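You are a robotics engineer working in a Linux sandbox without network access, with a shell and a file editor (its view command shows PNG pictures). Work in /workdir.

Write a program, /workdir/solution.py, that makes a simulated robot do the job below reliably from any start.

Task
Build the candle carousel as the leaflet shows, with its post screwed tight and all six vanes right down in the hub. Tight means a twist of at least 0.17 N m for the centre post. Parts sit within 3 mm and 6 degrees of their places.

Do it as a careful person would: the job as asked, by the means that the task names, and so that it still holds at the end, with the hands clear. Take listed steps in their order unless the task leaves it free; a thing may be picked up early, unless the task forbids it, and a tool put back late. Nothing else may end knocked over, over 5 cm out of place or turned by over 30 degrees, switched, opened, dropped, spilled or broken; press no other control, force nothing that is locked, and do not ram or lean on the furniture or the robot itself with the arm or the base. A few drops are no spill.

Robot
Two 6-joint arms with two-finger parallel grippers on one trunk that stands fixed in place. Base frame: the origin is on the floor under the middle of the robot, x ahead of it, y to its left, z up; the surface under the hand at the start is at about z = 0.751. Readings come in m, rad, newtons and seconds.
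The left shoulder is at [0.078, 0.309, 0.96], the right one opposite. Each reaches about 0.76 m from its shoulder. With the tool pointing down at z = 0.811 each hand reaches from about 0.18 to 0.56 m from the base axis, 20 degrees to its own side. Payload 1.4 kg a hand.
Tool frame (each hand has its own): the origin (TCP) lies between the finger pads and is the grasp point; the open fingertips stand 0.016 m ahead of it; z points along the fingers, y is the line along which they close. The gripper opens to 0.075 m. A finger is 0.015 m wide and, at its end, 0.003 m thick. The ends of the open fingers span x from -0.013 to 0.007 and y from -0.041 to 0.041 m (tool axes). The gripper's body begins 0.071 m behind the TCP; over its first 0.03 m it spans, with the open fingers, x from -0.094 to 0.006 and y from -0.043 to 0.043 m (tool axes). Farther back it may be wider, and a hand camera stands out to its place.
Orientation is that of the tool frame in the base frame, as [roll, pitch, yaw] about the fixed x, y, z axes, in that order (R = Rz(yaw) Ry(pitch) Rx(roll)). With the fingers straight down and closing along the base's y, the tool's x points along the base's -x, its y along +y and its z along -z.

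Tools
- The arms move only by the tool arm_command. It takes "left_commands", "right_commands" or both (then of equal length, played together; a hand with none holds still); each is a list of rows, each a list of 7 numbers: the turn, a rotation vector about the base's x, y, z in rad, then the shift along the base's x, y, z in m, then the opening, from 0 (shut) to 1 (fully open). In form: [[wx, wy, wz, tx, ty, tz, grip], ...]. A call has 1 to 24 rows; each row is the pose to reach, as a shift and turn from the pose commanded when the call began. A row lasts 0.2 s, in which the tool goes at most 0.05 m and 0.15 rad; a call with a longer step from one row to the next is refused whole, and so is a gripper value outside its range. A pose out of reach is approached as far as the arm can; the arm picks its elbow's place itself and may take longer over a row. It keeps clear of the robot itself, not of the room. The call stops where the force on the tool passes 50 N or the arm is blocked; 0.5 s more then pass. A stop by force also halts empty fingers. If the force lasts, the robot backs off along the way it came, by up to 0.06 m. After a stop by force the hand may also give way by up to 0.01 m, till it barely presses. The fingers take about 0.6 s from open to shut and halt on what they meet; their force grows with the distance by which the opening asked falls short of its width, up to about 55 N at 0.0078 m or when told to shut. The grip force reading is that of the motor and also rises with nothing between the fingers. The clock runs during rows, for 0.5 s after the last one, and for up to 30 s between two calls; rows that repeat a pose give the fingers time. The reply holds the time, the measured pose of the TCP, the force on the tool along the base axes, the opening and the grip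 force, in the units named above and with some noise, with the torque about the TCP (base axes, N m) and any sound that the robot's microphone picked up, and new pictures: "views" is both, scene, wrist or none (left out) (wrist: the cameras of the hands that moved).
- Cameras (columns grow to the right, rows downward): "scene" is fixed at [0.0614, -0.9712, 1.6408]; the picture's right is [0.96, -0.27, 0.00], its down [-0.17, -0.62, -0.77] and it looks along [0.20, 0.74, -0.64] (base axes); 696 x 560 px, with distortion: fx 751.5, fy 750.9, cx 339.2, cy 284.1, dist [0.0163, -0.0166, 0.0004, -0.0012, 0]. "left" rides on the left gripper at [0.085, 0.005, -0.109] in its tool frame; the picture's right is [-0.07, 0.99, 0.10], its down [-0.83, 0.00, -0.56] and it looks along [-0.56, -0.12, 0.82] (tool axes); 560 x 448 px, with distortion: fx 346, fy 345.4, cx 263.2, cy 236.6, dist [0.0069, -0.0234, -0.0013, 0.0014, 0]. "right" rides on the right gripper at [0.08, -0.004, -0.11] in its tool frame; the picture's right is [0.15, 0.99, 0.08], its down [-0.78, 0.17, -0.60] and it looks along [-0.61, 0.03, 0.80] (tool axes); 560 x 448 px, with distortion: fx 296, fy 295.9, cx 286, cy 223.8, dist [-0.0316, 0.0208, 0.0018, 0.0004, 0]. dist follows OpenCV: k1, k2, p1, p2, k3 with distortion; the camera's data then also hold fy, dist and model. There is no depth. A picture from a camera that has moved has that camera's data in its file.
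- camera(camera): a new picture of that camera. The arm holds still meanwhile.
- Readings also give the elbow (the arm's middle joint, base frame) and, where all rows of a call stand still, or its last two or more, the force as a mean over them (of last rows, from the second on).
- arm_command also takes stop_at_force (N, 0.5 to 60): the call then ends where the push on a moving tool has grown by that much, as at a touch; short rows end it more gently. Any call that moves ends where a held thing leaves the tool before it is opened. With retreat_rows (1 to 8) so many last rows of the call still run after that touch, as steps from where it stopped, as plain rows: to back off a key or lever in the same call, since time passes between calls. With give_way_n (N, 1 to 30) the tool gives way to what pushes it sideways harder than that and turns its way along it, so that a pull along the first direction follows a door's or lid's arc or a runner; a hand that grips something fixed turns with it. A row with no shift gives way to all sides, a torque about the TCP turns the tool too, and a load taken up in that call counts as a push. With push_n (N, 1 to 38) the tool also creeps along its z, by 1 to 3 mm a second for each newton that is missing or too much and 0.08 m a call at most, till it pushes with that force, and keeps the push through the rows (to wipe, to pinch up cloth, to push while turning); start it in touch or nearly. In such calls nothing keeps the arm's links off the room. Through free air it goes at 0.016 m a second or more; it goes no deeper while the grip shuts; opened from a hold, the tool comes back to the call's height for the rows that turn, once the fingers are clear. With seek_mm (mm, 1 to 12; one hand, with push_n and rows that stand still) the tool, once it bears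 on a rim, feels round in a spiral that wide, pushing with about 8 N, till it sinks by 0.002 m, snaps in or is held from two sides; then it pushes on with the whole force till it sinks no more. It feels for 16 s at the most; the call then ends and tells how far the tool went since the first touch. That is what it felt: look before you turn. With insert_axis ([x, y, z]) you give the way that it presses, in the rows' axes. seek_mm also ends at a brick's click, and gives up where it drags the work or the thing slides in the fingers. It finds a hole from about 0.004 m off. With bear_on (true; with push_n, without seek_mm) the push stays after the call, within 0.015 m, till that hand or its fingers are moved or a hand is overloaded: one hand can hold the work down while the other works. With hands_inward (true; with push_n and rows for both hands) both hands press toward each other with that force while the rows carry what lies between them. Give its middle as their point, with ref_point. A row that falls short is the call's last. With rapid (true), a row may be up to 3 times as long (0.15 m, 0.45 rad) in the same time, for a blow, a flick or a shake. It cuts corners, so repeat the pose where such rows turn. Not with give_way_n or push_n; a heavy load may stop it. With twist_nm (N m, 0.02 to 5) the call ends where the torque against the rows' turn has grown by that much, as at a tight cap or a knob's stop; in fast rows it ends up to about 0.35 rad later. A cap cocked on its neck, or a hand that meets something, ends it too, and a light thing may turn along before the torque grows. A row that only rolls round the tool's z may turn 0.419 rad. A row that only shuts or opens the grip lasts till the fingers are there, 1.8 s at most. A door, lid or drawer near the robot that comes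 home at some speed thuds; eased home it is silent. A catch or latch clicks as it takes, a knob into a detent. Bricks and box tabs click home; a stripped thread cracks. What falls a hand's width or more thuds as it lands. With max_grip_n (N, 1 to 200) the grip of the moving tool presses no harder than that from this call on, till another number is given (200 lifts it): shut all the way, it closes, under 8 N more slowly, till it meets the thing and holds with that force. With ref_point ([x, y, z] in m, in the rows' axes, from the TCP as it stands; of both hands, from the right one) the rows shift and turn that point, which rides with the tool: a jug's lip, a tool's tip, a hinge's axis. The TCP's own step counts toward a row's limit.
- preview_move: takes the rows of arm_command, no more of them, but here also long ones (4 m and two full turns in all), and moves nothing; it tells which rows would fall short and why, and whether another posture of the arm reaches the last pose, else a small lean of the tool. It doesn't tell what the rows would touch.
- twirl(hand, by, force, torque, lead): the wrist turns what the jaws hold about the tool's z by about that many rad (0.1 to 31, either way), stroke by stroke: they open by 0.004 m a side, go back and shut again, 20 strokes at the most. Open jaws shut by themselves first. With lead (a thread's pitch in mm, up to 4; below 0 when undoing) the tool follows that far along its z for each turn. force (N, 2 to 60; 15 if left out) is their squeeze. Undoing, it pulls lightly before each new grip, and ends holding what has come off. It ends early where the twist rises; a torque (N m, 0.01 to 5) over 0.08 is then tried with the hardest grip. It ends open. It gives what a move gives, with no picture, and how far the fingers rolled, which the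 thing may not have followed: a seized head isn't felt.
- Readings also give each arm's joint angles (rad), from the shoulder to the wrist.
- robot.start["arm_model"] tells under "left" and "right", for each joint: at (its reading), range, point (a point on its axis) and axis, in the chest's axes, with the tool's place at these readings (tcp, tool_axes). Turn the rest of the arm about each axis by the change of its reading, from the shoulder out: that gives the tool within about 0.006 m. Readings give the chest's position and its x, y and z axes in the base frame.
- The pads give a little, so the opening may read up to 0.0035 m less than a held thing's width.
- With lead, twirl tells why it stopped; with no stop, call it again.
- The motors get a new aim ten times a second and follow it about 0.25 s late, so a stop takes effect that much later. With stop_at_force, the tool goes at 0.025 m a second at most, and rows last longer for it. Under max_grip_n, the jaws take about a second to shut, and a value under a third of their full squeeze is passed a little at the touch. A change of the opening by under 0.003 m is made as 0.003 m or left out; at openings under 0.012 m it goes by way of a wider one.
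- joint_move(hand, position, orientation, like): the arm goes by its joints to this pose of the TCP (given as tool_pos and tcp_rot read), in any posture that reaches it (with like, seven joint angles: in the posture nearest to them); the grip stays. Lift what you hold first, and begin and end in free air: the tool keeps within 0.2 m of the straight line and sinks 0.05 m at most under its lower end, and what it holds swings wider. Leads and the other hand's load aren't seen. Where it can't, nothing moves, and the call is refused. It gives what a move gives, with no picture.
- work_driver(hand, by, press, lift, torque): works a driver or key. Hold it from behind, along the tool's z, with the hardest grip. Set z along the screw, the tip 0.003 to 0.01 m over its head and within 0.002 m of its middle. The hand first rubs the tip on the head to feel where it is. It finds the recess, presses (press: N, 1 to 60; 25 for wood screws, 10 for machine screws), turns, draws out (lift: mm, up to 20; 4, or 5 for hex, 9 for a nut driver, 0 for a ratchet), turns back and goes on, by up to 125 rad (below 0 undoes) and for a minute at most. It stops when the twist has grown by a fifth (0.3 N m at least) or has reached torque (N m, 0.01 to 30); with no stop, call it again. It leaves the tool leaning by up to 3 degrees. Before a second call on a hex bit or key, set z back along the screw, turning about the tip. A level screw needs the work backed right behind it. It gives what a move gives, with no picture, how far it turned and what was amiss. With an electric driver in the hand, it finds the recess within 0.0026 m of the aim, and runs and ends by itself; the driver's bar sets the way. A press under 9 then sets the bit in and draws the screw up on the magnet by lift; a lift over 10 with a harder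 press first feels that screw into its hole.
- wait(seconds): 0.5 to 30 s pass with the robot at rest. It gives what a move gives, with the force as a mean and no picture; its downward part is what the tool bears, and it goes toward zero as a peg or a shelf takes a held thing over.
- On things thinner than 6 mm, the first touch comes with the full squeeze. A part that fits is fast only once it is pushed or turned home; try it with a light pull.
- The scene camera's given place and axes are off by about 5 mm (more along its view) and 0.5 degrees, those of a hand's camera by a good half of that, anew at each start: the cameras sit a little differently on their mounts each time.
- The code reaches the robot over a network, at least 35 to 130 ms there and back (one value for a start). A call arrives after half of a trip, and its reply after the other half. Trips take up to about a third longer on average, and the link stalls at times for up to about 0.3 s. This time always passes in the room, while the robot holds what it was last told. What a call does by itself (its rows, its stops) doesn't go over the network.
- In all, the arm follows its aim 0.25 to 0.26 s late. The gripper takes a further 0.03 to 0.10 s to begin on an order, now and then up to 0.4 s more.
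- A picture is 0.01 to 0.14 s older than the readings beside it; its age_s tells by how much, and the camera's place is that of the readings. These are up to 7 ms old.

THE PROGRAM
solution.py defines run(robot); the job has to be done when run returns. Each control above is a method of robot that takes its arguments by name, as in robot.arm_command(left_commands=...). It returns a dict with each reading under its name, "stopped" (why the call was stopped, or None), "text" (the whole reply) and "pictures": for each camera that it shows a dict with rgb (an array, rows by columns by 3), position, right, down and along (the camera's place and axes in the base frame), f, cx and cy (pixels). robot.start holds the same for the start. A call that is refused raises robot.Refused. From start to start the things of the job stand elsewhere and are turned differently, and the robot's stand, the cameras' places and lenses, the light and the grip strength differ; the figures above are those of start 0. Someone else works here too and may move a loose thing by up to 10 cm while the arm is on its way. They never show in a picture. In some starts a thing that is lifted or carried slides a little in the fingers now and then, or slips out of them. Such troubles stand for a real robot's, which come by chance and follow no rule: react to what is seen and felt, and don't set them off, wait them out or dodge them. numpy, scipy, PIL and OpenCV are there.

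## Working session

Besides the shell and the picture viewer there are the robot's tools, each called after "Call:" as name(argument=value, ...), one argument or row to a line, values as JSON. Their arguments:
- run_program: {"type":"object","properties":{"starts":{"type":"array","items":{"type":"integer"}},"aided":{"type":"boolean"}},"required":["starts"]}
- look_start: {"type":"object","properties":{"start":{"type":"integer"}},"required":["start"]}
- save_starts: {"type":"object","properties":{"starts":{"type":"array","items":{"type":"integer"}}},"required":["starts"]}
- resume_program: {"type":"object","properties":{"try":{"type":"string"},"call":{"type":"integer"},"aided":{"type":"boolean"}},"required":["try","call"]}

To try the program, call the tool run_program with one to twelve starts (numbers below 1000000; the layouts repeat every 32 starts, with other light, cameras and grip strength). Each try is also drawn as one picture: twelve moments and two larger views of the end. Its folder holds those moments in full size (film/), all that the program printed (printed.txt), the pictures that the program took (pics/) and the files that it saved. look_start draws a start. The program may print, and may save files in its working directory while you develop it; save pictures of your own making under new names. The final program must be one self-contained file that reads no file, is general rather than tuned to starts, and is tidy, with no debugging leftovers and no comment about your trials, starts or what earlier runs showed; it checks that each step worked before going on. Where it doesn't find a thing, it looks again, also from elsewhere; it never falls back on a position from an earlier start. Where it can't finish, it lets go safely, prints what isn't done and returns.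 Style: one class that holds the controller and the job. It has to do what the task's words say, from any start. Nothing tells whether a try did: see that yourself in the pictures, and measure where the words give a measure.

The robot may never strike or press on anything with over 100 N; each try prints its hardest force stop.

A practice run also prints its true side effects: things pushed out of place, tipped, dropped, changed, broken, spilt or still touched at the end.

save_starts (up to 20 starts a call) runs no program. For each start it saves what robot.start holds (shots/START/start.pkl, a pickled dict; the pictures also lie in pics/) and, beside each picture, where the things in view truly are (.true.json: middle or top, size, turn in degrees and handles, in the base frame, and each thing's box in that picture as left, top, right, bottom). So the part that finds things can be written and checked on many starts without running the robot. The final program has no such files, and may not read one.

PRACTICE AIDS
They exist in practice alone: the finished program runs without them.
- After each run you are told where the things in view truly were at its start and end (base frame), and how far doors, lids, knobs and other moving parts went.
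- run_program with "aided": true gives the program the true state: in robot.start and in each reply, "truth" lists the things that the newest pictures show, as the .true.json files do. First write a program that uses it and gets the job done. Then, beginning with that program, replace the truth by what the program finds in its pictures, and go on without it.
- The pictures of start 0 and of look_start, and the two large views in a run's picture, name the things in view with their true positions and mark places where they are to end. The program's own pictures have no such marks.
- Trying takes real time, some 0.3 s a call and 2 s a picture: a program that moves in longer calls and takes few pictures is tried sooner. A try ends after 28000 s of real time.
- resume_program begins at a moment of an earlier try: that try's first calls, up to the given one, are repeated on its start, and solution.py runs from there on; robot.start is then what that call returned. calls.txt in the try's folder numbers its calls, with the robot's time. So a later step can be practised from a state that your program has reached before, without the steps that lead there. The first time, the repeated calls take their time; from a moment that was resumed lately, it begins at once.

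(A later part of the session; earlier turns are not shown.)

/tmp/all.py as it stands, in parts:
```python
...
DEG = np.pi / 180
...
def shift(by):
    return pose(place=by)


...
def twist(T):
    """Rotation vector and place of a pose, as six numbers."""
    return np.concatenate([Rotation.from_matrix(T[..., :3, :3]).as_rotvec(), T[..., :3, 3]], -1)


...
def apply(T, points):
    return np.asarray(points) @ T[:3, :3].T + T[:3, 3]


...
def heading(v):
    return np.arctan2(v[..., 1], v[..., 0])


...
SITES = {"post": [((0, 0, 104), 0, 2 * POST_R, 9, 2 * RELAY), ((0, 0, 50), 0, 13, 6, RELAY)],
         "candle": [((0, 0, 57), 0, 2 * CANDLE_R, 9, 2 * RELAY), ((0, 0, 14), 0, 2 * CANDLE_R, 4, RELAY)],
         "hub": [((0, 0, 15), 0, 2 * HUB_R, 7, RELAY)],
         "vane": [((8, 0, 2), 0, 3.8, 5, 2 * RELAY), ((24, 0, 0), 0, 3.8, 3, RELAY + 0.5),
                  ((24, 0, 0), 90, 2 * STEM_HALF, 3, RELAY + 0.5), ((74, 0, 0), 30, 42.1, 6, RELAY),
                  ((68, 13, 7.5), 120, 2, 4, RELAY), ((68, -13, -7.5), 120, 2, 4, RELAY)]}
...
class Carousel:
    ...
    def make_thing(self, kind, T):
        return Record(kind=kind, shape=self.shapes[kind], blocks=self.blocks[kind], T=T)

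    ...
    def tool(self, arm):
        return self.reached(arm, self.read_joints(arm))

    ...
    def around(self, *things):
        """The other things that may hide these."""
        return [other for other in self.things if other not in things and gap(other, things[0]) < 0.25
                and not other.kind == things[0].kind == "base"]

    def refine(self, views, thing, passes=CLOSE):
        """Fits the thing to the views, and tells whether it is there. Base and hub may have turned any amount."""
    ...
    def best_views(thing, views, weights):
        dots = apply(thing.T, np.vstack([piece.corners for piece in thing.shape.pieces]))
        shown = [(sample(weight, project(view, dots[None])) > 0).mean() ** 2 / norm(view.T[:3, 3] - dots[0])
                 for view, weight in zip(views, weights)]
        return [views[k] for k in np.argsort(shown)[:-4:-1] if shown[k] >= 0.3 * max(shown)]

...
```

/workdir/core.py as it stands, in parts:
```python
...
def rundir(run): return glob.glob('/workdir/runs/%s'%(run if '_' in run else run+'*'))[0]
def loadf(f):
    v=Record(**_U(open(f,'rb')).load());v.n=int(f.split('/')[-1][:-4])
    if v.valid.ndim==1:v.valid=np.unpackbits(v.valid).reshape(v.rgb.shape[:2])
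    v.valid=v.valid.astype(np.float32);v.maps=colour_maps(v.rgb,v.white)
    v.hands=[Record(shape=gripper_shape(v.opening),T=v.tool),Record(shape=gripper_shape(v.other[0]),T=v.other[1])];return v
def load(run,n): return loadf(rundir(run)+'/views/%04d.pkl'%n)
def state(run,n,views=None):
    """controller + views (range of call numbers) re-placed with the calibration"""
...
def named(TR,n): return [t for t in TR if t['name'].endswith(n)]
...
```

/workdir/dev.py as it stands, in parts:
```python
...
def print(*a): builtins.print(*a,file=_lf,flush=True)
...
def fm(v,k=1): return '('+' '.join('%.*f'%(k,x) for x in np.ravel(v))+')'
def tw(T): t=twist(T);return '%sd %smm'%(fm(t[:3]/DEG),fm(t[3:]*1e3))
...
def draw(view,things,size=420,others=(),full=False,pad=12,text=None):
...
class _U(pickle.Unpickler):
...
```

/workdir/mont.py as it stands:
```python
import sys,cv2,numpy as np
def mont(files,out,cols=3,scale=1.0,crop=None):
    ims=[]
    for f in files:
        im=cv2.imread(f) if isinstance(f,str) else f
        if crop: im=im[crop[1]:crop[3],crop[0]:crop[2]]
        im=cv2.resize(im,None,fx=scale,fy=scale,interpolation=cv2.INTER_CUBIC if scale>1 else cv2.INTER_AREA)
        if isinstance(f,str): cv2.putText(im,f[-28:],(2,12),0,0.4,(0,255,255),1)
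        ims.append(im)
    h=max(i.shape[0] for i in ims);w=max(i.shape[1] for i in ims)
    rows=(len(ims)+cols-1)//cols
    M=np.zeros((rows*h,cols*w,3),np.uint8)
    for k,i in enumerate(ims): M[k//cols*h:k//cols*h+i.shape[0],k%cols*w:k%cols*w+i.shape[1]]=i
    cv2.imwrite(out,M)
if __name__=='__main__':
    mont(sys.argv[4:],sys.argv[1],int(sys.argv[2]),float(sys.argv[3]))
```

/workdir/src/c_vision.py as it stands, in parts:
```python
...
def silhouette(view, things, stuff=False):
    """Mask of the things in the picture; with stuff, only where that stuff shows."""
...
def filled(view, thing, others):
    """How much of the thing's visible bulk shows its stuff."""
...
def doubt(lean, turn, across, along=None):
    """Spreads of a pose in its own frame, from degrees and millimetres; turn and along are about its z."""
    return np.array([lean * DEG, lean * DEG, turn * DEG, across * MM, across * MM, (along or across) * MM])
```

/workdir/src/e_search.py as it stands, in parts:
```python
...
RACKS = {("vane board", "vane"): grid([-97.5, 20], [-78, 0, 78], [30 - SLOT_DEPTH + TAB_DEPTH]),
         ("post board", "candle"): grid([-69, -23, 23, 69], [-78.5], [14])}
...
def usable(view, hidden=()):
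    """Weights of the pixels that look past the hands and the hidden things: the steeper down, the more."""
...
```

View /workdir/v/a.png

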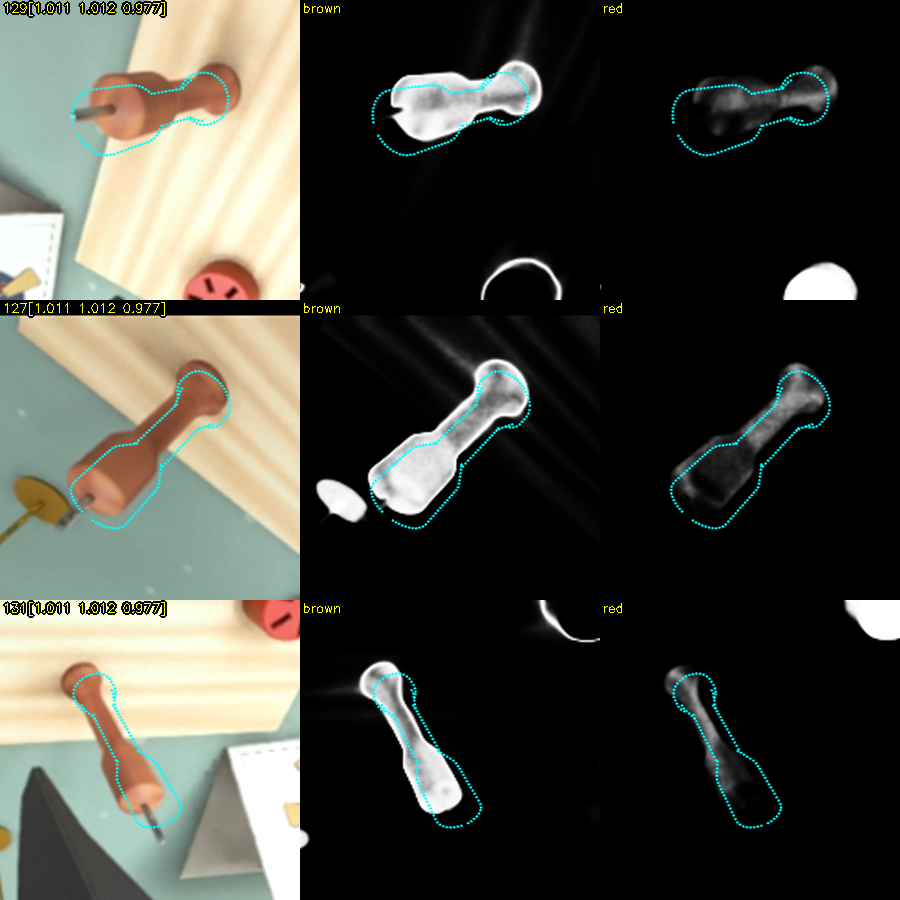

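```bash
cd /workdir && export OMP_NUM_THREADS=1 && cat > cs.py <<'E'
from core import *
import collections
for D in sorted(glob.glob('runs/%s*'%sys.argv[1])):
    S=collections.defaultdict(list)
    F=sorted(glob.glob(D+'/views/*.pkl'))
    for f in [f for f in F if glob.glob(f[:-4]+'_loc.jpg')][:70]:
        v=loadf(f)
        logs=np.log(cv2.GaussianBlur(v.rgb.astype(np.float32),(0,0),.8)/v.white+6);w,y,l=logs[...,0]-logs[...,1],logs[...,1]-logs[...,2],logs.max(2)
        t=min([t for t in v.things if t.kind in SITES],key=lambda t:norm(apply(t.T,np.array(SITES[t.kind][0][0])*v.scale)-v.tool[:3,3]))
        m=cv2.erode(silhouette(v,[t],t.shape.pieces[0].stuff),np.ones((7,7),np.uint8))*(1-cv2.dilate(silhouette(v,v.hands),np.ones((9,9),np.uint8)))>0
        if m.sum()>50 and norm(apply(t.T,np.array(SITES[t.kind][0][0])*v.scale)-v.tool[:3,3])<.07:S[t.kind].append(np.c_[w[m]-.8*y[m],w[m]][::5])
    print(D[9:],*['%s r%s w%s'%(k,*[fm(np.percentile(np.vstack(S[k])[:,i],[10,50,90]),2) for i in(0,1)]) for k in('post','candle','hub') if S[k]])
E
python3 cs.py 034; ./lg 034_start3 | sed -n '/#146/,$p' | grep -v "stroke\|meas post\|locate base" | cut -c1-150 | head -90
```

```text
start0 post r(0.12 0.16 0.21) w(0.35 0.40 0.43) candle r(0.35 0.65 0.79) w(0.60 0.91 1.02) hub r(0.55 0.81 0.98) w(0.61 0.91 1.05)
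start1
start2
start3 post r(0.08 0.11 0.15) w(0.29 0.32 0.35) candle r(0.00 0.52 0.64) w(0.24 0.72 0.81)
start4
start5 post r(0.11 0.15 0.18) w(0.29 0.32 0.35) candle r(0.43 0.81 1.02) w(0.54 0.89 1.00) hub r(0.26 0.45 0.71) w(0.40 0.65 0.83)
start6 post r(-0.03 0.00 0.04) w(0.28 0.31 0.34) candle r(0.33 0.63 0.77) w(0.62 0.92 1.01) hub r(0.64 0.92 1.17) w(0.61 0.88 1.08)
start7 post r(-0.05 -0.02 0.03) w(0.24 0.27 0.31) candle r(0.28 0.62 0.75) w(0.50 0.81 0.91) hub r(0.33 0.52 0.61) w(0.46 0.71 0.82)
  !#146 arm_command stopped in row 5 (right hand): the held thing left the tool; the commanded pose is now the measured one
Setback: stopped in row 5 (right hand): the held thing left the tool; the commanded pose is now the measured one.
#146 t270    at install > start_part > bring_over > travel > play > send
#146 t270 CHECKPOINT setback
#185 t330 map 14 missing {'candle': 2} edge 0.21 base (0.346 0.060 0.760) 0.82
#187 t340  locate post (-0.1 -0.1 0.1)d (0.9 -2.9 1.0)mm m0.94 err(-7 2 -5) tilt 1/0
#189 t342  locate post (-0.0 -0.0 -1.5)d (-0.1 -0.6 -0.1)mm m0.95 err(-7 2 -5) tilt 1/0
#191 t347 grasp right post cost 1.9 final w24 lean 30 slack 0.61 lag(0.1 0.3 1.4) F(-0 -0 -0) w41.3
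#195 t355  held (0.9 -0.6 0.0)d (0.0 1.8 0.4)mm m0.96 lag(-2.2 0.5 -1.5) F(1 0 -1) w23.8
#195 t355 seat 0 cost 0.6
#197 t358  held (0.3 0.6 0.0)d (-0.5 0.1 0.3)mm m0.87 lag(-0.4 -1.1 1.1) F(0 -1 -0) w23.8
#231 t430  locate post (-0.8 -0.9 -1.4)d (2.4 -0.8 0.7)mm m0.86 err(-7 0 -1) tilt 1/0
#233 t432  locate post (0.1 -0.2 -2.7)d (0.2 -3.0 -1.3)mm m0.82 err(-9 3 -2) tilt 1/0
#238 t445 grasp right post cost 9.7 relay w24 lean 23 slack 0.43 lag(-0.7 -0.1 -0.4) F(1 1 0) w42.9
#443 t835 tighten (0.06 0.14 0.04 0.09 0.44 0.57)
#452 t848 CHECKPOINT install candle
#454 t852  locate candle (1.6 2.5 -4.4)d (43.2 -8.6 0.3)mm m0.91 err(-8 2 -3) tilt 3/0
#456 t857  locate candle (-1.6 -3.0 -0.4)d (5.6 0.1 1.8)mm m1.00 err(-6 -1 -2) tilt 1/0
#458 t859  locate candle (-0.9 0.7 0.0)d (-0.6 -1.4 -0.1)mm m1.00 err(-7 -1 -2) tilt 1/0
#461 t866 grasp right candle cost 1.8 final w13 lean 52 slack 0.65 lag(-0.4 0.2 -0.1) F(0 0 0) w31.4
#465 t875  held (-0.2 -0.0 -0.0)d (-0.1 0.3 0.0)mm m0.99 lag(-1.0 -0.7 0.2) F(0 -0 -1) w12.5
#465 t875 seat 3 cost 0.6
#467 t880  held (-0.1 0.2 -0.0)d (0.2 0.4 -0.4)mm m0.88 lag(-2.6 0.3 3.0) F(0 -0 0) w12.5
#471 t885   meas candle h34.2 (-0.1 3.1) (-1.0 -2.3) m0.90 0.82 lag(-2.4 0.1 2.3) F(1 1 -0) w12.5 B(356 59) 174 0
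#475 t891   meas candle h22.4 (0.4 -0.9) (-0.3 -0.1) m0.91 0.74 lag(0.4 -0.5 1.3) F(1 0 -0) w12.5 B(356 59) 174 0
#482 t905   meas candle h18.0 (-0.3 -0.1) (0.2 0.3) m0.93 0.69 lag(-0.3 0.3 0.0) F(-1 0 0) w12.5 B(356 59) 174 0
#485 t909   meas candle h11.2 (-0.2 -0.3) (0.3 0.0) m0.86 0.59 lag(-0.3 0.4 1.3) F(-1 -1 1) w12.5 B(356 59) 174 0
#488 t911   meas candle h11.2 (-0.2 -0.3) (0.4 0.1) m0.89 0.57 lag(-0.3 0.5 1.3) F(0 -0 1) w12.5 B(356 59) 174 0
#491 t916   meas candle h9.1 (0.1 0.0) (-0.1 -0.6) m0.87 0.56 lag(-0.4 1.2 8.7) F(-2 -3 6) w12.5 B(356 60) 174 0
#494 t921   meas candle h1.4 (-0.2 -0.2) (0.0 0.1) m0.90 0.53 lag(0.2 -0.8 1.2) F(0 -1 9) w12.5 B(356 60) 174 0
Setback: the candle or its seat isn't where it should be.
#494 t921    at install > push_home > measure > measure
#494 t921 CHECKPOINT setback
#533 t988 map 14 missing {'candle': 1} edge 0.21 base (0.351 0.059 0.760) 0.83
#535 t999  locate candle (-0.6 -5.1 -5.7)d (31.0 12.5 17.1)mm m0.78 err(-10 3 -14) tilt 4/3
#537 t1000  locate candle (6.2 -2.1 -0.4)d (2.9 4.7 12.5)mm m0.96 err(-9 5 -2) tilt 3/3
#539 t1002  locate candle (1.0 -0.7 -0.8)d (0.1 -0.4 -0.1)mm m0.90 err(-9 4 -2) tilt 4/3
#543 t1012 grasp right candle cost 10.4 relay w13 lean 44 slack 0.63 lag(-0.2 -0.2 0.5) F(-0 -0 1) w24.1
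#548 t1021   meas candle h1.2 (0.1 0.0) (2.0 1.2) m0.87 0.71 lag(0.4 0.3 0.9) F(-1 -1 2) w12.5 B(356 60) 174 0
#551 t1026   meas candle h0.9 (-0.3 -0.1) (0.8 1.0) m0.84 0.68 lag(-0.3 -0.4 1.2) F(-0 -1 4) w12.5 B(356 60) 174 0
#554 t1031   meas candle h-0.7 (-0.3 0.0) (-0.3 0.1) m0.82 0.67 lag(-1.4 -0.4 -0.7) F(-0 -0 6) w12.5 B(356 60) 174 0
#559 t1038   meas candle h0.0 (-0.3 -0.2) (-1.1 0.8) m0.93 0.70 lag(-2.0 -1.3 -2.0) F(0 0 0) w22.4 B(356 60) 174 0
#561 t1048 CHECKPOINT install candle
#563 t1052  locate candle (1.0 -2.1 1.3)d (-2.1 -3.8 -2.6)mm m0.71 err(-9 5 -3) tilt 2/0
#565 t1054  locate candle (-0.9 -1.0 -0.1)d (-0.0 -0.4 0.5)mm m0.71 err(-9 6 -3) tilt 3/0
#574 t1078 grasp right candle cost 1.7 final w13 lean 52 slack 0.69 lag(0.3 -0.1 2.0) F(-0 -0 -0) w30.4
#578 t1087  held (0.4 0.1 -0.0)d (0.5 -0.3 -0.1)mm m0.66 lag(-1.2 -0.3 -2.8) F(-1 -0 -1) w12.5
#578 t1087 seat 2 cost 0.6
#580 t1090  held (-0.1 0.3 -0.0)d (0.5 0.2 -0.1)mm m0.86 lag(0.9 -1.9 2.2) F(0 0 0) w12.5
#584 t1095   meas candle h32.1 (4.1 2.7) (3.3 -0.7) m0.80 0.73 lag(0.9 -2.0 2.3) F(-0 -1 0) w12.5 B(356 60) 174 0
#588 t1101   meas candle h21.5 (-0.9 -1.9) (-0.7 0.2) m0.81 0.68 lag(0.1 -0.1 0.0) F(-1 0 1) w12.5 B(356 60) 174 0
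#597 t1120   meas candle h18.3 (1.0 0.4) (0.3 0.2) m0.74 0.70 lag(0.2 -0.4 -0.2) F(0 0 0) w12.5 B(356 60) 174 0
#607 t1143   meas candle h17.8 (-0.9 0.3) (0.0 -0.1) m0.81 0.71 lag(0.2 0.8 0.3) F(0 0 1) w12.5 B(356 60) 174 0
#617 t1166   meas candle h18.4 (-0.3 -1.6) (0.6 0.2) m0.80 0.70 lag(-1.4 0.3 0.3) F(0 -0 0) w12.5 B(356 60) 174 0
#622 t1174   meas candle h18.8 (0.7 -0.2) (-0.2 -0.0) m0.80 0.68 lag(-0.3 -0.3 -0.5) F(-0 -0 -0) w12.5 B(356 60) 174 0
#625 t1179   meas candle h12.2 (-0.2 -0.3) (-0.0 0.0) m0.81 0.69 lag(-0.9 0.5 2.0) F(-2 -2 2) w12.5 B(356 60) 174 0
#628 t1182   meas candle h12.2 (-0.2 -0.3) (-0.0 0.1) m0.80 0.69 lag(-0.9 0.5 2.0) F(-0 0 2) w12.5 B(356 60) 174 0
#631 t1186   meas candle h10.0 (-0.1 0.1) (1.0 0.0) m0.80 0.71 lag(0.1 1.2 9.8) F(-2 -3 7) w12.5 B(357 62) 174 0
#634 t1192   meas candle h3.8 (0.0 -0.0) (0.3 0.5) m0.82 0.69 lag(-0.7 -0.7 3.9) F(-0 -2 11) w12.5 B(357 62) 174 0
#637 t1196   meas candle h0.3 (0.3 -0.2) (0.2 0.1) m0.80 0.70 lag(-2.0 -2.3 -0.7) F(0 -0 14) w12.5 B(357 62) 174 0
#640 t1201   meas candle h0.4 (0.3 -0.2) (0.0 0.2) m0.79 0.68 lag(-2.8 -2.9 -3.1) F(0 -0 20) w12.5 B(357 62) 174 0
#645 t1209   meas candle h9.8 (0.5 -0.2) (0.4 -1.4) m0.70 0.44 lag(0.4 0.3 1.0) F(-0 0 -0) w23.4 B(357 62) 174 0
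Setback: the candle or its seat isn't where it should be.
#645 t1209    at install > measure > measure
#645 t1209 CHECKPOINT setback
#681 t1273 map 13 missing {'candle': 1} edge 0.21 base (0.348 0.064 0.759) 0.81
      candle (0.31 0.03 0.83) 0.70 err(-10 2 11) tilt 1/1
#683 t1284  locate candle (-2.4 -2.1 -0.7)d (0.5 0.8 -12.6)mm m0.91 err(-7 3 -2) tilt 2/1
#685 t1285  locate candle (0.3 0.2 0.2)d (0.6 0.9 -0.1)mm m0.83 err(-6 3 -2) tilt 2/1
#687 t1287  locate candle (0.1 -0.1 -0.5)d (-0.6 0.9 -0.1)mm m0.91 err(-5 3 -2) tilt 2/1
#696 t1311 grasp right candle cost 10.2 relay w13 lean 37 slack 0.80 lag(0.2 1.4 -0.2) F(-1 -1 0) w23.8
#701 t1318   meas candle h-1.9 (0.4 -0.4) (-0.9 -1.1) m0.78 0.77 lag(0.9 1.0 -0.2) F(0 -0 1) w12.5 B(357 62) 174 0
#704 t1323   meas candle h-1.8 (0.3 -0.7) (-0.1 0.2) m0.75 0.73 lag(-1.1 -0.1 -1.7) F(1 -0 2) w12.5 B(357 62) 174 0
#709 t1331   meas candle h-0.5 (-0.0 -0.3) (0.6 -0.3) m0.86 0.72 lag(-0.2 -0.5 -0.7) F(1 -0 -0) w23.4 B(357 62) 174 0
#711 t1338 CHECKPOINT install candle
#713 t1341  locate candle (-1.5 -0.0 -0.0)d (0.5 -2.4 0.9)mm m0.98 err(-7 -0 -2) tilt 1/0
#715 t1343  locate candle (-0.5 0.4 -0.0)d (1.5 -0.0 0.3)mm m0.99 err(-7 -2 -2) tilt 2/0
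#717 t1348 grasp right candle cost 1.8 final w13 lean 52 slack 0.69 lag(-0.5 -0.5 0.0) F(0 -0 0) w31.4
#721 t1357  held (0.1 -0.1 -0.0)d (-0.7 0.3 -0.0)mm m0.97 lag(1.6 1.1 1.5) F(-1 -1 -1) w12.5
#721 t1357 seat 1 cost 1.5
#724 t1363  held (0.0 -0.2 -0.0)d (-0.1 -0.1 0.0)mm m0.97 lag(-0.4 -0.0 1.6) F(1 0 0) w12.5
#728 t1368   meas candle h31.3 (-2.0 0.9) (-1.1 -1.0) m0.77 0.73 lag(-0.4 -0.1 1.6) F(-1 0 0) w12.5 B(357 62) 174 0
#733 t1376   meas candle h21.3 (-0.5 1.1) (-0.1 0.0) m0.76 0.72 lag(0.1 0.9 -0.1) F(-1 -1 1) w12.5 B(357 62) 174 0
#738 t1385   meas candle h17.6 (0.1 0.1) (0.3 0.5) m0.79 0.72 lag(0.1 0.4 -0.4) F(-1 -0 2) w12.5 B(357 62) 174 0
#741 t1389   meas candle h11.4 (0.1 0.1) (0.6 0.7) m0.85 0.71 lag(-0.1 1.4 0.9) F(-0 -1 2) w12.5 B(357 62) 174 0
#744 t1392   meas candle h11.4 (0.1 0.1) (0.6 0.7) m0.84 0.70 lag(-0.1 1.4 0.9) F(-0 -0 2) w12.5 B(357 62) 174 0
#747 t1397   meas candle h8.0 (-0.1 0.0) (0.1 -0.1) m0.85 0.70 lag(0.2 2.0 7.7) F(-2 -2 6) w12.5 B(358 63) 173 0
#750 t1402   meas candle h-0.5 (-0.4 -0.4) (0.6 0.3) m0.90 0.71 lag(-1.6 0.3 -0.6) F(0 -0 8) w12.5 B(358 63) 173 0
#755 t1409   meas candle h-0.6 (-0.3 -0.3) (0.1 -0.2) m0.92 0.75 lag(0.2 1.3 0.6) F(-0 1 -0) w22.4 B(358 63) 173 0
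#757 t1417 CHECKPOINT install candle
```

```bash
cd /workdir && export OMP_NUM_THREADS=1 && cat sn.py && python3 sn.py 034_start3 '0493|0494|0644|0645|0565|0607' 3 1
```

```text
import sys,glob,cv2,re
from mont import mont
D=glob.glob('runs/%s*'%sys.argv[1])[0];F=[f for f in sorted(glob.glob(D+'/views/*.jpg'),key=lambda f:int(f.split('/')[-1].split('_')[0])) if re.search(sys.argv[2],f.split('/')[-1])]
mont([cv2.imread(f) for f in F[:int(sys.argv[5]) if len(sys.argv)>5 else 24]],'v/a.png',int(sys.argv[3]),float(sys.argv[4]))
```

View /workdir/v/a.png

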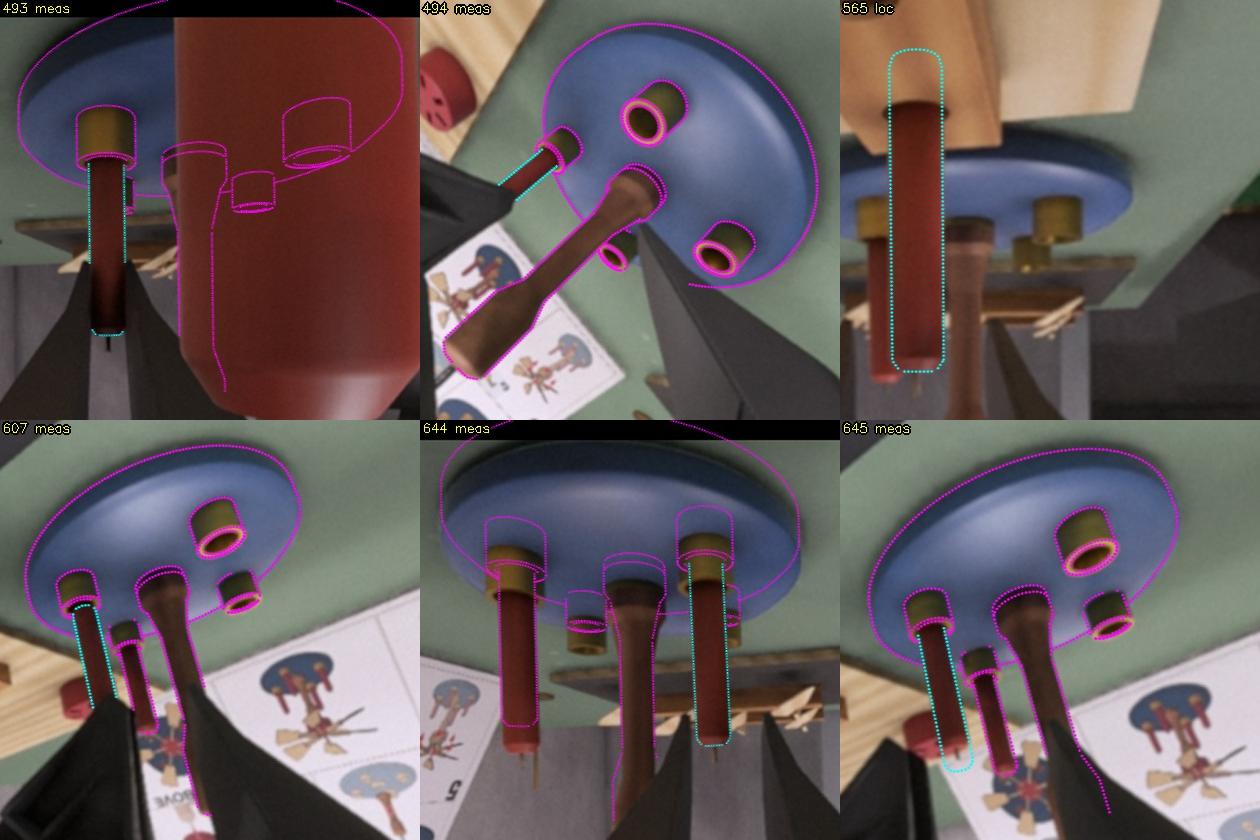

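```bash
cd /workdir && export OMP_NUM_THREADS=1 && cat > t7.py <<'E'
from core import *
import re
def seq(run,lo,hi,kind):
    D=rundir(run);L={int(m[1]):l for l in open(D+'/out.txt') for m in [re.match(r'#(\d+) .*meas',l)] if m}
    N=[int(f[-8:-4]) for f in sorted(glob.glob(D+'/views/*.pkl'))];T0=None
    for a,b in zip(N,N[1:]):
        if lo<=a<=hi and a in L:
            d=_U(open(D+'/views/%04d.pkl'%b,'rb')).load();T=[t for t in d['things'] if t.kind==kind][0].T
            T0=T if T0 is None else T0
            print(a,re.search(r'h\S+',L[a][12:])[0],re.search(r'lag.*\) w',L[a])[0],fm(twist(T@inv(T0))[:3]/DEG),fm((T-T0)[:3,3]*1e3))
from core import _U
seq('034_start3',622,645,'base');seq('034_start5',880,907,'hub');seq('034_start6',740,763,'hub')
for run,n,lo in(('034_start3',452,147),('034_start6',526,103),('034_start7',506,103)):
    s,V,TR=state(run,n,(lo,lo+38));V=V[:19 if lo==147 else 16];W=[usable(v) for v in V];s.things=[t for t in s.things if t.kind!='candle'];b=[t for t in s.things if t.kind=='post board'][0];I=[]
    u=named(TR,'post board')[0];print(run,'board',fm(b.T[:3,3]-u['centre'],3),heading(b.T[:3,0])/DEG,u['yaw'],'%.2f'%b.match)
    for p in RACKS['post board','candle']:
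        t=s.make_thing('candle',b.T@shift(p*s.scale));t.doubt=doubt(1.5,3,5,2);vs=s.best_views(t,V,W);T0=t.T;ok=s.refine(vs,t)
        print('  ',ok,'%.2f'%t.match,fm([filled(v,t,s.around(t)) for v in vs],2),tw(inv(T0)@t.T),s.things.append(t) if ok else '')
        if not ok:IM=globals().setdefault('IM',[]);IM+=[draw(v,[t],300,pad=40) for v in vs]
mont(IM,'v/a.png',3,.8)
E
python3 t7.py
```

```text
622 h18.8 lag(-0.3 -0.3 -0.5) F(-0 -0 -0) w (-0.0 0.0 0.0) (0.0 0.0 0.0)
625 h12.2 lag(-0.9 0.5 2.0) F(-2 -2 2) w (-0.0 0.0 0.1) (-0.6 0.9 0.2)
628 h12.2 lag(-0.9 0.5 2.0) F(-0 0 2) w (-0.0 0.0 0.0) (-0.6 0.9 0.1)
631 h10.0 lag(0.1 1.2 9.8) F(-2 -3 7) w (-0.2 0.0 -0.3) (-0.8 2.7 -1.2)
634 h3.8 lag(-0.7 -0.7 3.9) F(-0 -2 11) w (-0.5 0.0 -0.3) (-1.9 2.4 -2.3)
637 h0.3 lag(-2.0 -2.3 -0.7) F(0 -0 14) w (-1.0 0.5 -0.3) (-4.5 0.1 -4.8)
640 h0.4 lag(-2.8 -2.9 -3.1) F(0 -0 20) w (-1.6 1.1 -0.3) (-8.5 -3.4 -10.0)Traceback (most recent call last):
  File "/workdir/t7.py", line 12, in <module>
    seq('034_start3',622,645,'base');seq('034_start5',880,907,'hub');seq('034_start6',740,763,'hub')
    ~~~^^^^^^^^^^^^^^^^^^^^^^^^^^^^^
  File "/workdir/t7.py", line 10, in seq
    print(a,re.search(r'h\S+',L[a][12:])[0],re.search(r'lag.*\) w',L[a])[0],fm(twist(T@inv(T0))[:3]/DEG),fm((T-T0)[:3,3]*1e3))
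            ~~~~~~~~~~~~~~~~~~~~~~~~~~~~^^^
TypeError: 'NoneType' object is not subscriptable
```

View /workdir/v/a.png

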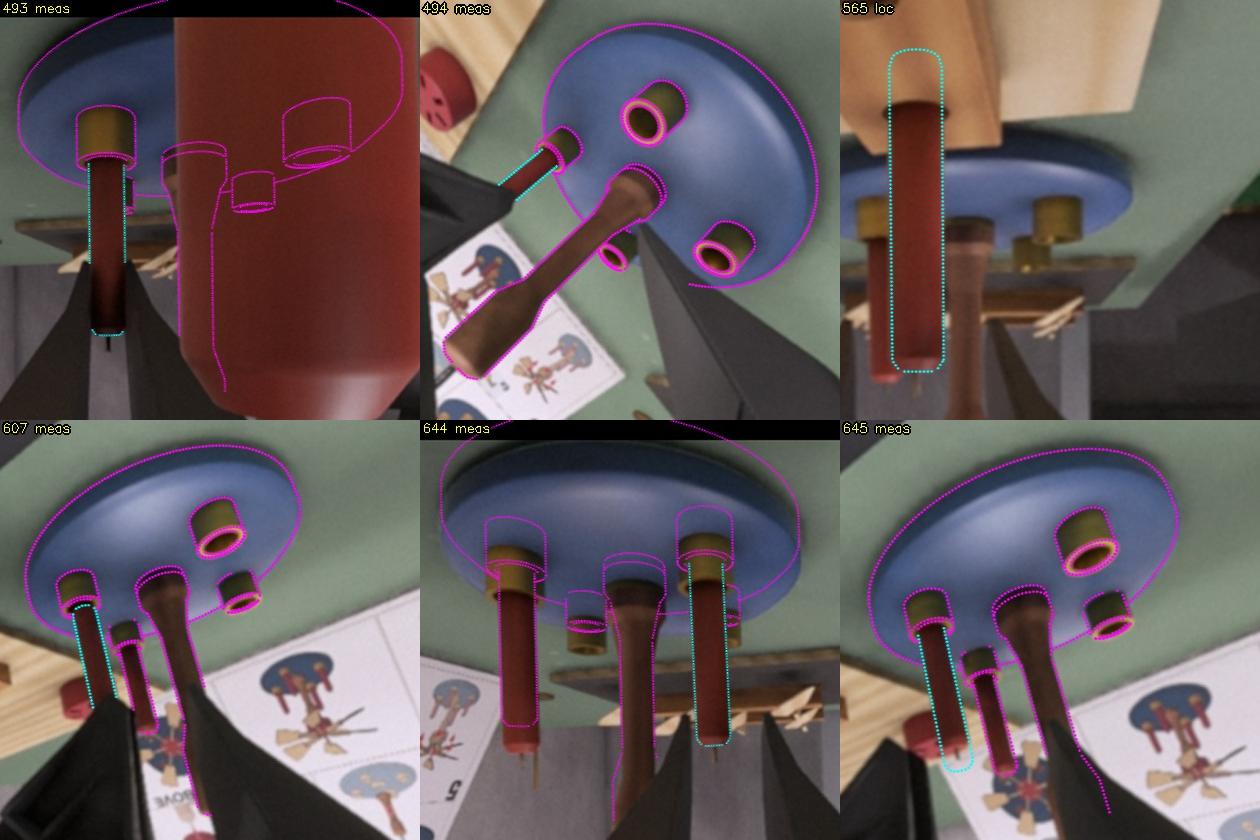

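```bash
cd /workdir && export OMP_NUM_THREADS=1 && sed -i "s/#(\\\\d+) \.\*meas'/#(\\\\d+) .* meas '/; s/^seq('034_start3',622,645,'base');//" t7.py && rm v/a.png && python3 t7.py
```

```text
884 h20.3 lag(0.2 -0.7 1.1) F(1 -1 1) w (-0.0 0.0 -0.0) (0.0 0.0 0.0)
887 h17.5 lag(0.7 1.4 2.8) F(-0 -1 1) w (-0.4 -2.2 0.2) (1.4 0.1 -0.6)
890 h17.6 lag(0.4 1.7 2.5) F(0 -0 -0) w (-0.5 -2.6 0.1) (1.7 0.1 -0.8)
893 h13.8 lag(-1.7 1.8 11.5) F(-2 0 12) w (0.8 -4.8 1.1) (1.2 0.7 -3.5)
896 h9.8 lag(-2.4 0.6 9.5) F(-1 1 18) w (0.9 -4.7 1.9) (-0.8 0.0 -4.9)
899 h0.5 lag(-3.1 2.6 -2.2) F(-1 1 21) w (0.6 -4.2 1.1) (-2.5 1.6 -8.7)
902 h-0.5 lag(-2.4 0.8 -3.6) F(-2 -0 26) w (1.2 -3.2 0.7) (-5.1 2.3 -13.5)
907 h7.6 lag(1.8 1.9 -0.4) F(-0 -0 -2) w (1.5 -3.8 2.4) (1.6 0.9 -8.6)
743 h34.6 lag(1.5 1.9 2.8) F(0 -1 1) w (-0.0 0.0 -0.0) (0.0 0.0 0.0)
746 h23.5 lag(-1.2 0.8 0.0) F(0 1 -1) w (-0.1 -0.1 0.1) (-0.6 -0.4 0.1)
749 h21.2 lag(0.2 -0.2 0.7) F(0 -1 1) w (-0.1 -0.1 0.1) (-0.8 -0.5 0.2)
752 h16.2 lag(0.6 0.4 3.3) F(2 -0 2) w (0.3 -0.2 0.1) (-0.3 0.0 0.2)
755 h16.2 lag(0.5 0.3 3.2) F(0 -0 0) w (0.4 -0.2 0.2) (-0.3 -0.1 0.1)
758 h-0.3 lag(0.2 1.0 -0.9) F(1 -1 8) w (0.9 -0.4 0.2) (-0.2 1.4 -1.2)
763 h-0.1 lag(-0.5 -0.1 0.7) F(-2 1 -2) w (0.8 -0.7 0.3) (1.6 1.4 0.3)
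034_start3 board (-0.001 -0.001 -0.013) -84.8590568312506 -85.0 0.61
   False 0.91 (0.97 0.75 0.92) (-0.1 -0.1 1.4)d (1.2 -4.5 -2.9)mm 
   False 0.86 (0.79 0.97 0.62) (0.0 0.0 0.8)d (-0.2 -6.1 -1.0)mm 
   False 0.81 (0.66 0.99 0.82) (-0.0 -0.3 0.1)d (-0.3 -5.6 -0.8)mm 
   True 0.78 (0.77 0.99 0.81) (0.0 -0.2 0.1)d (-0.5 -4.9 0.2)mm None
034_start6 board (0.010 0.014 -0.017) -90.03618644002336 -92.0 0.71
   False 0.90 (0.92 0.95 0.61) (0.1 0.0 -0.6)d (2.6 1.7 -0.5)mm 
   True 0.92 (0.96 0.78) (-0.6 0.1 0.2)d (0.4 -0.3 0.7)mm None
   True 0.86 (0.97 0.93) (-0.1 -0.3 -0.3)d (4.5 -0.5 0.3)mm None
   True 0.93 (0.98 0.99) (-0.0 -0.3 0.0)d (4.8 -0.3 0.3)mm None
034_start7 board (0.009 -0.002 -0.020) -83.86245583943341 -85.0 0.69
   False 0.94 (0.82 0.99 0.52) (-0.2 0.0 -0.0)d (0.2 2.8 1.0)mm 
   False 0.82 (0.99 0.84 0.58) (-0.4 0.0 0.5)d (-1.5 -1.6 0.7)mm 
   False 0.84 (0.99 0.93 0.65) (-0.4 0.1 0.1)d (-1.1 -1.4 0.7)mm 
   False 0.86 (0.99 0.74 0.77) (-0.5 0.1 -0.5)d (-0.3 -1.7 0.9)mm 
```

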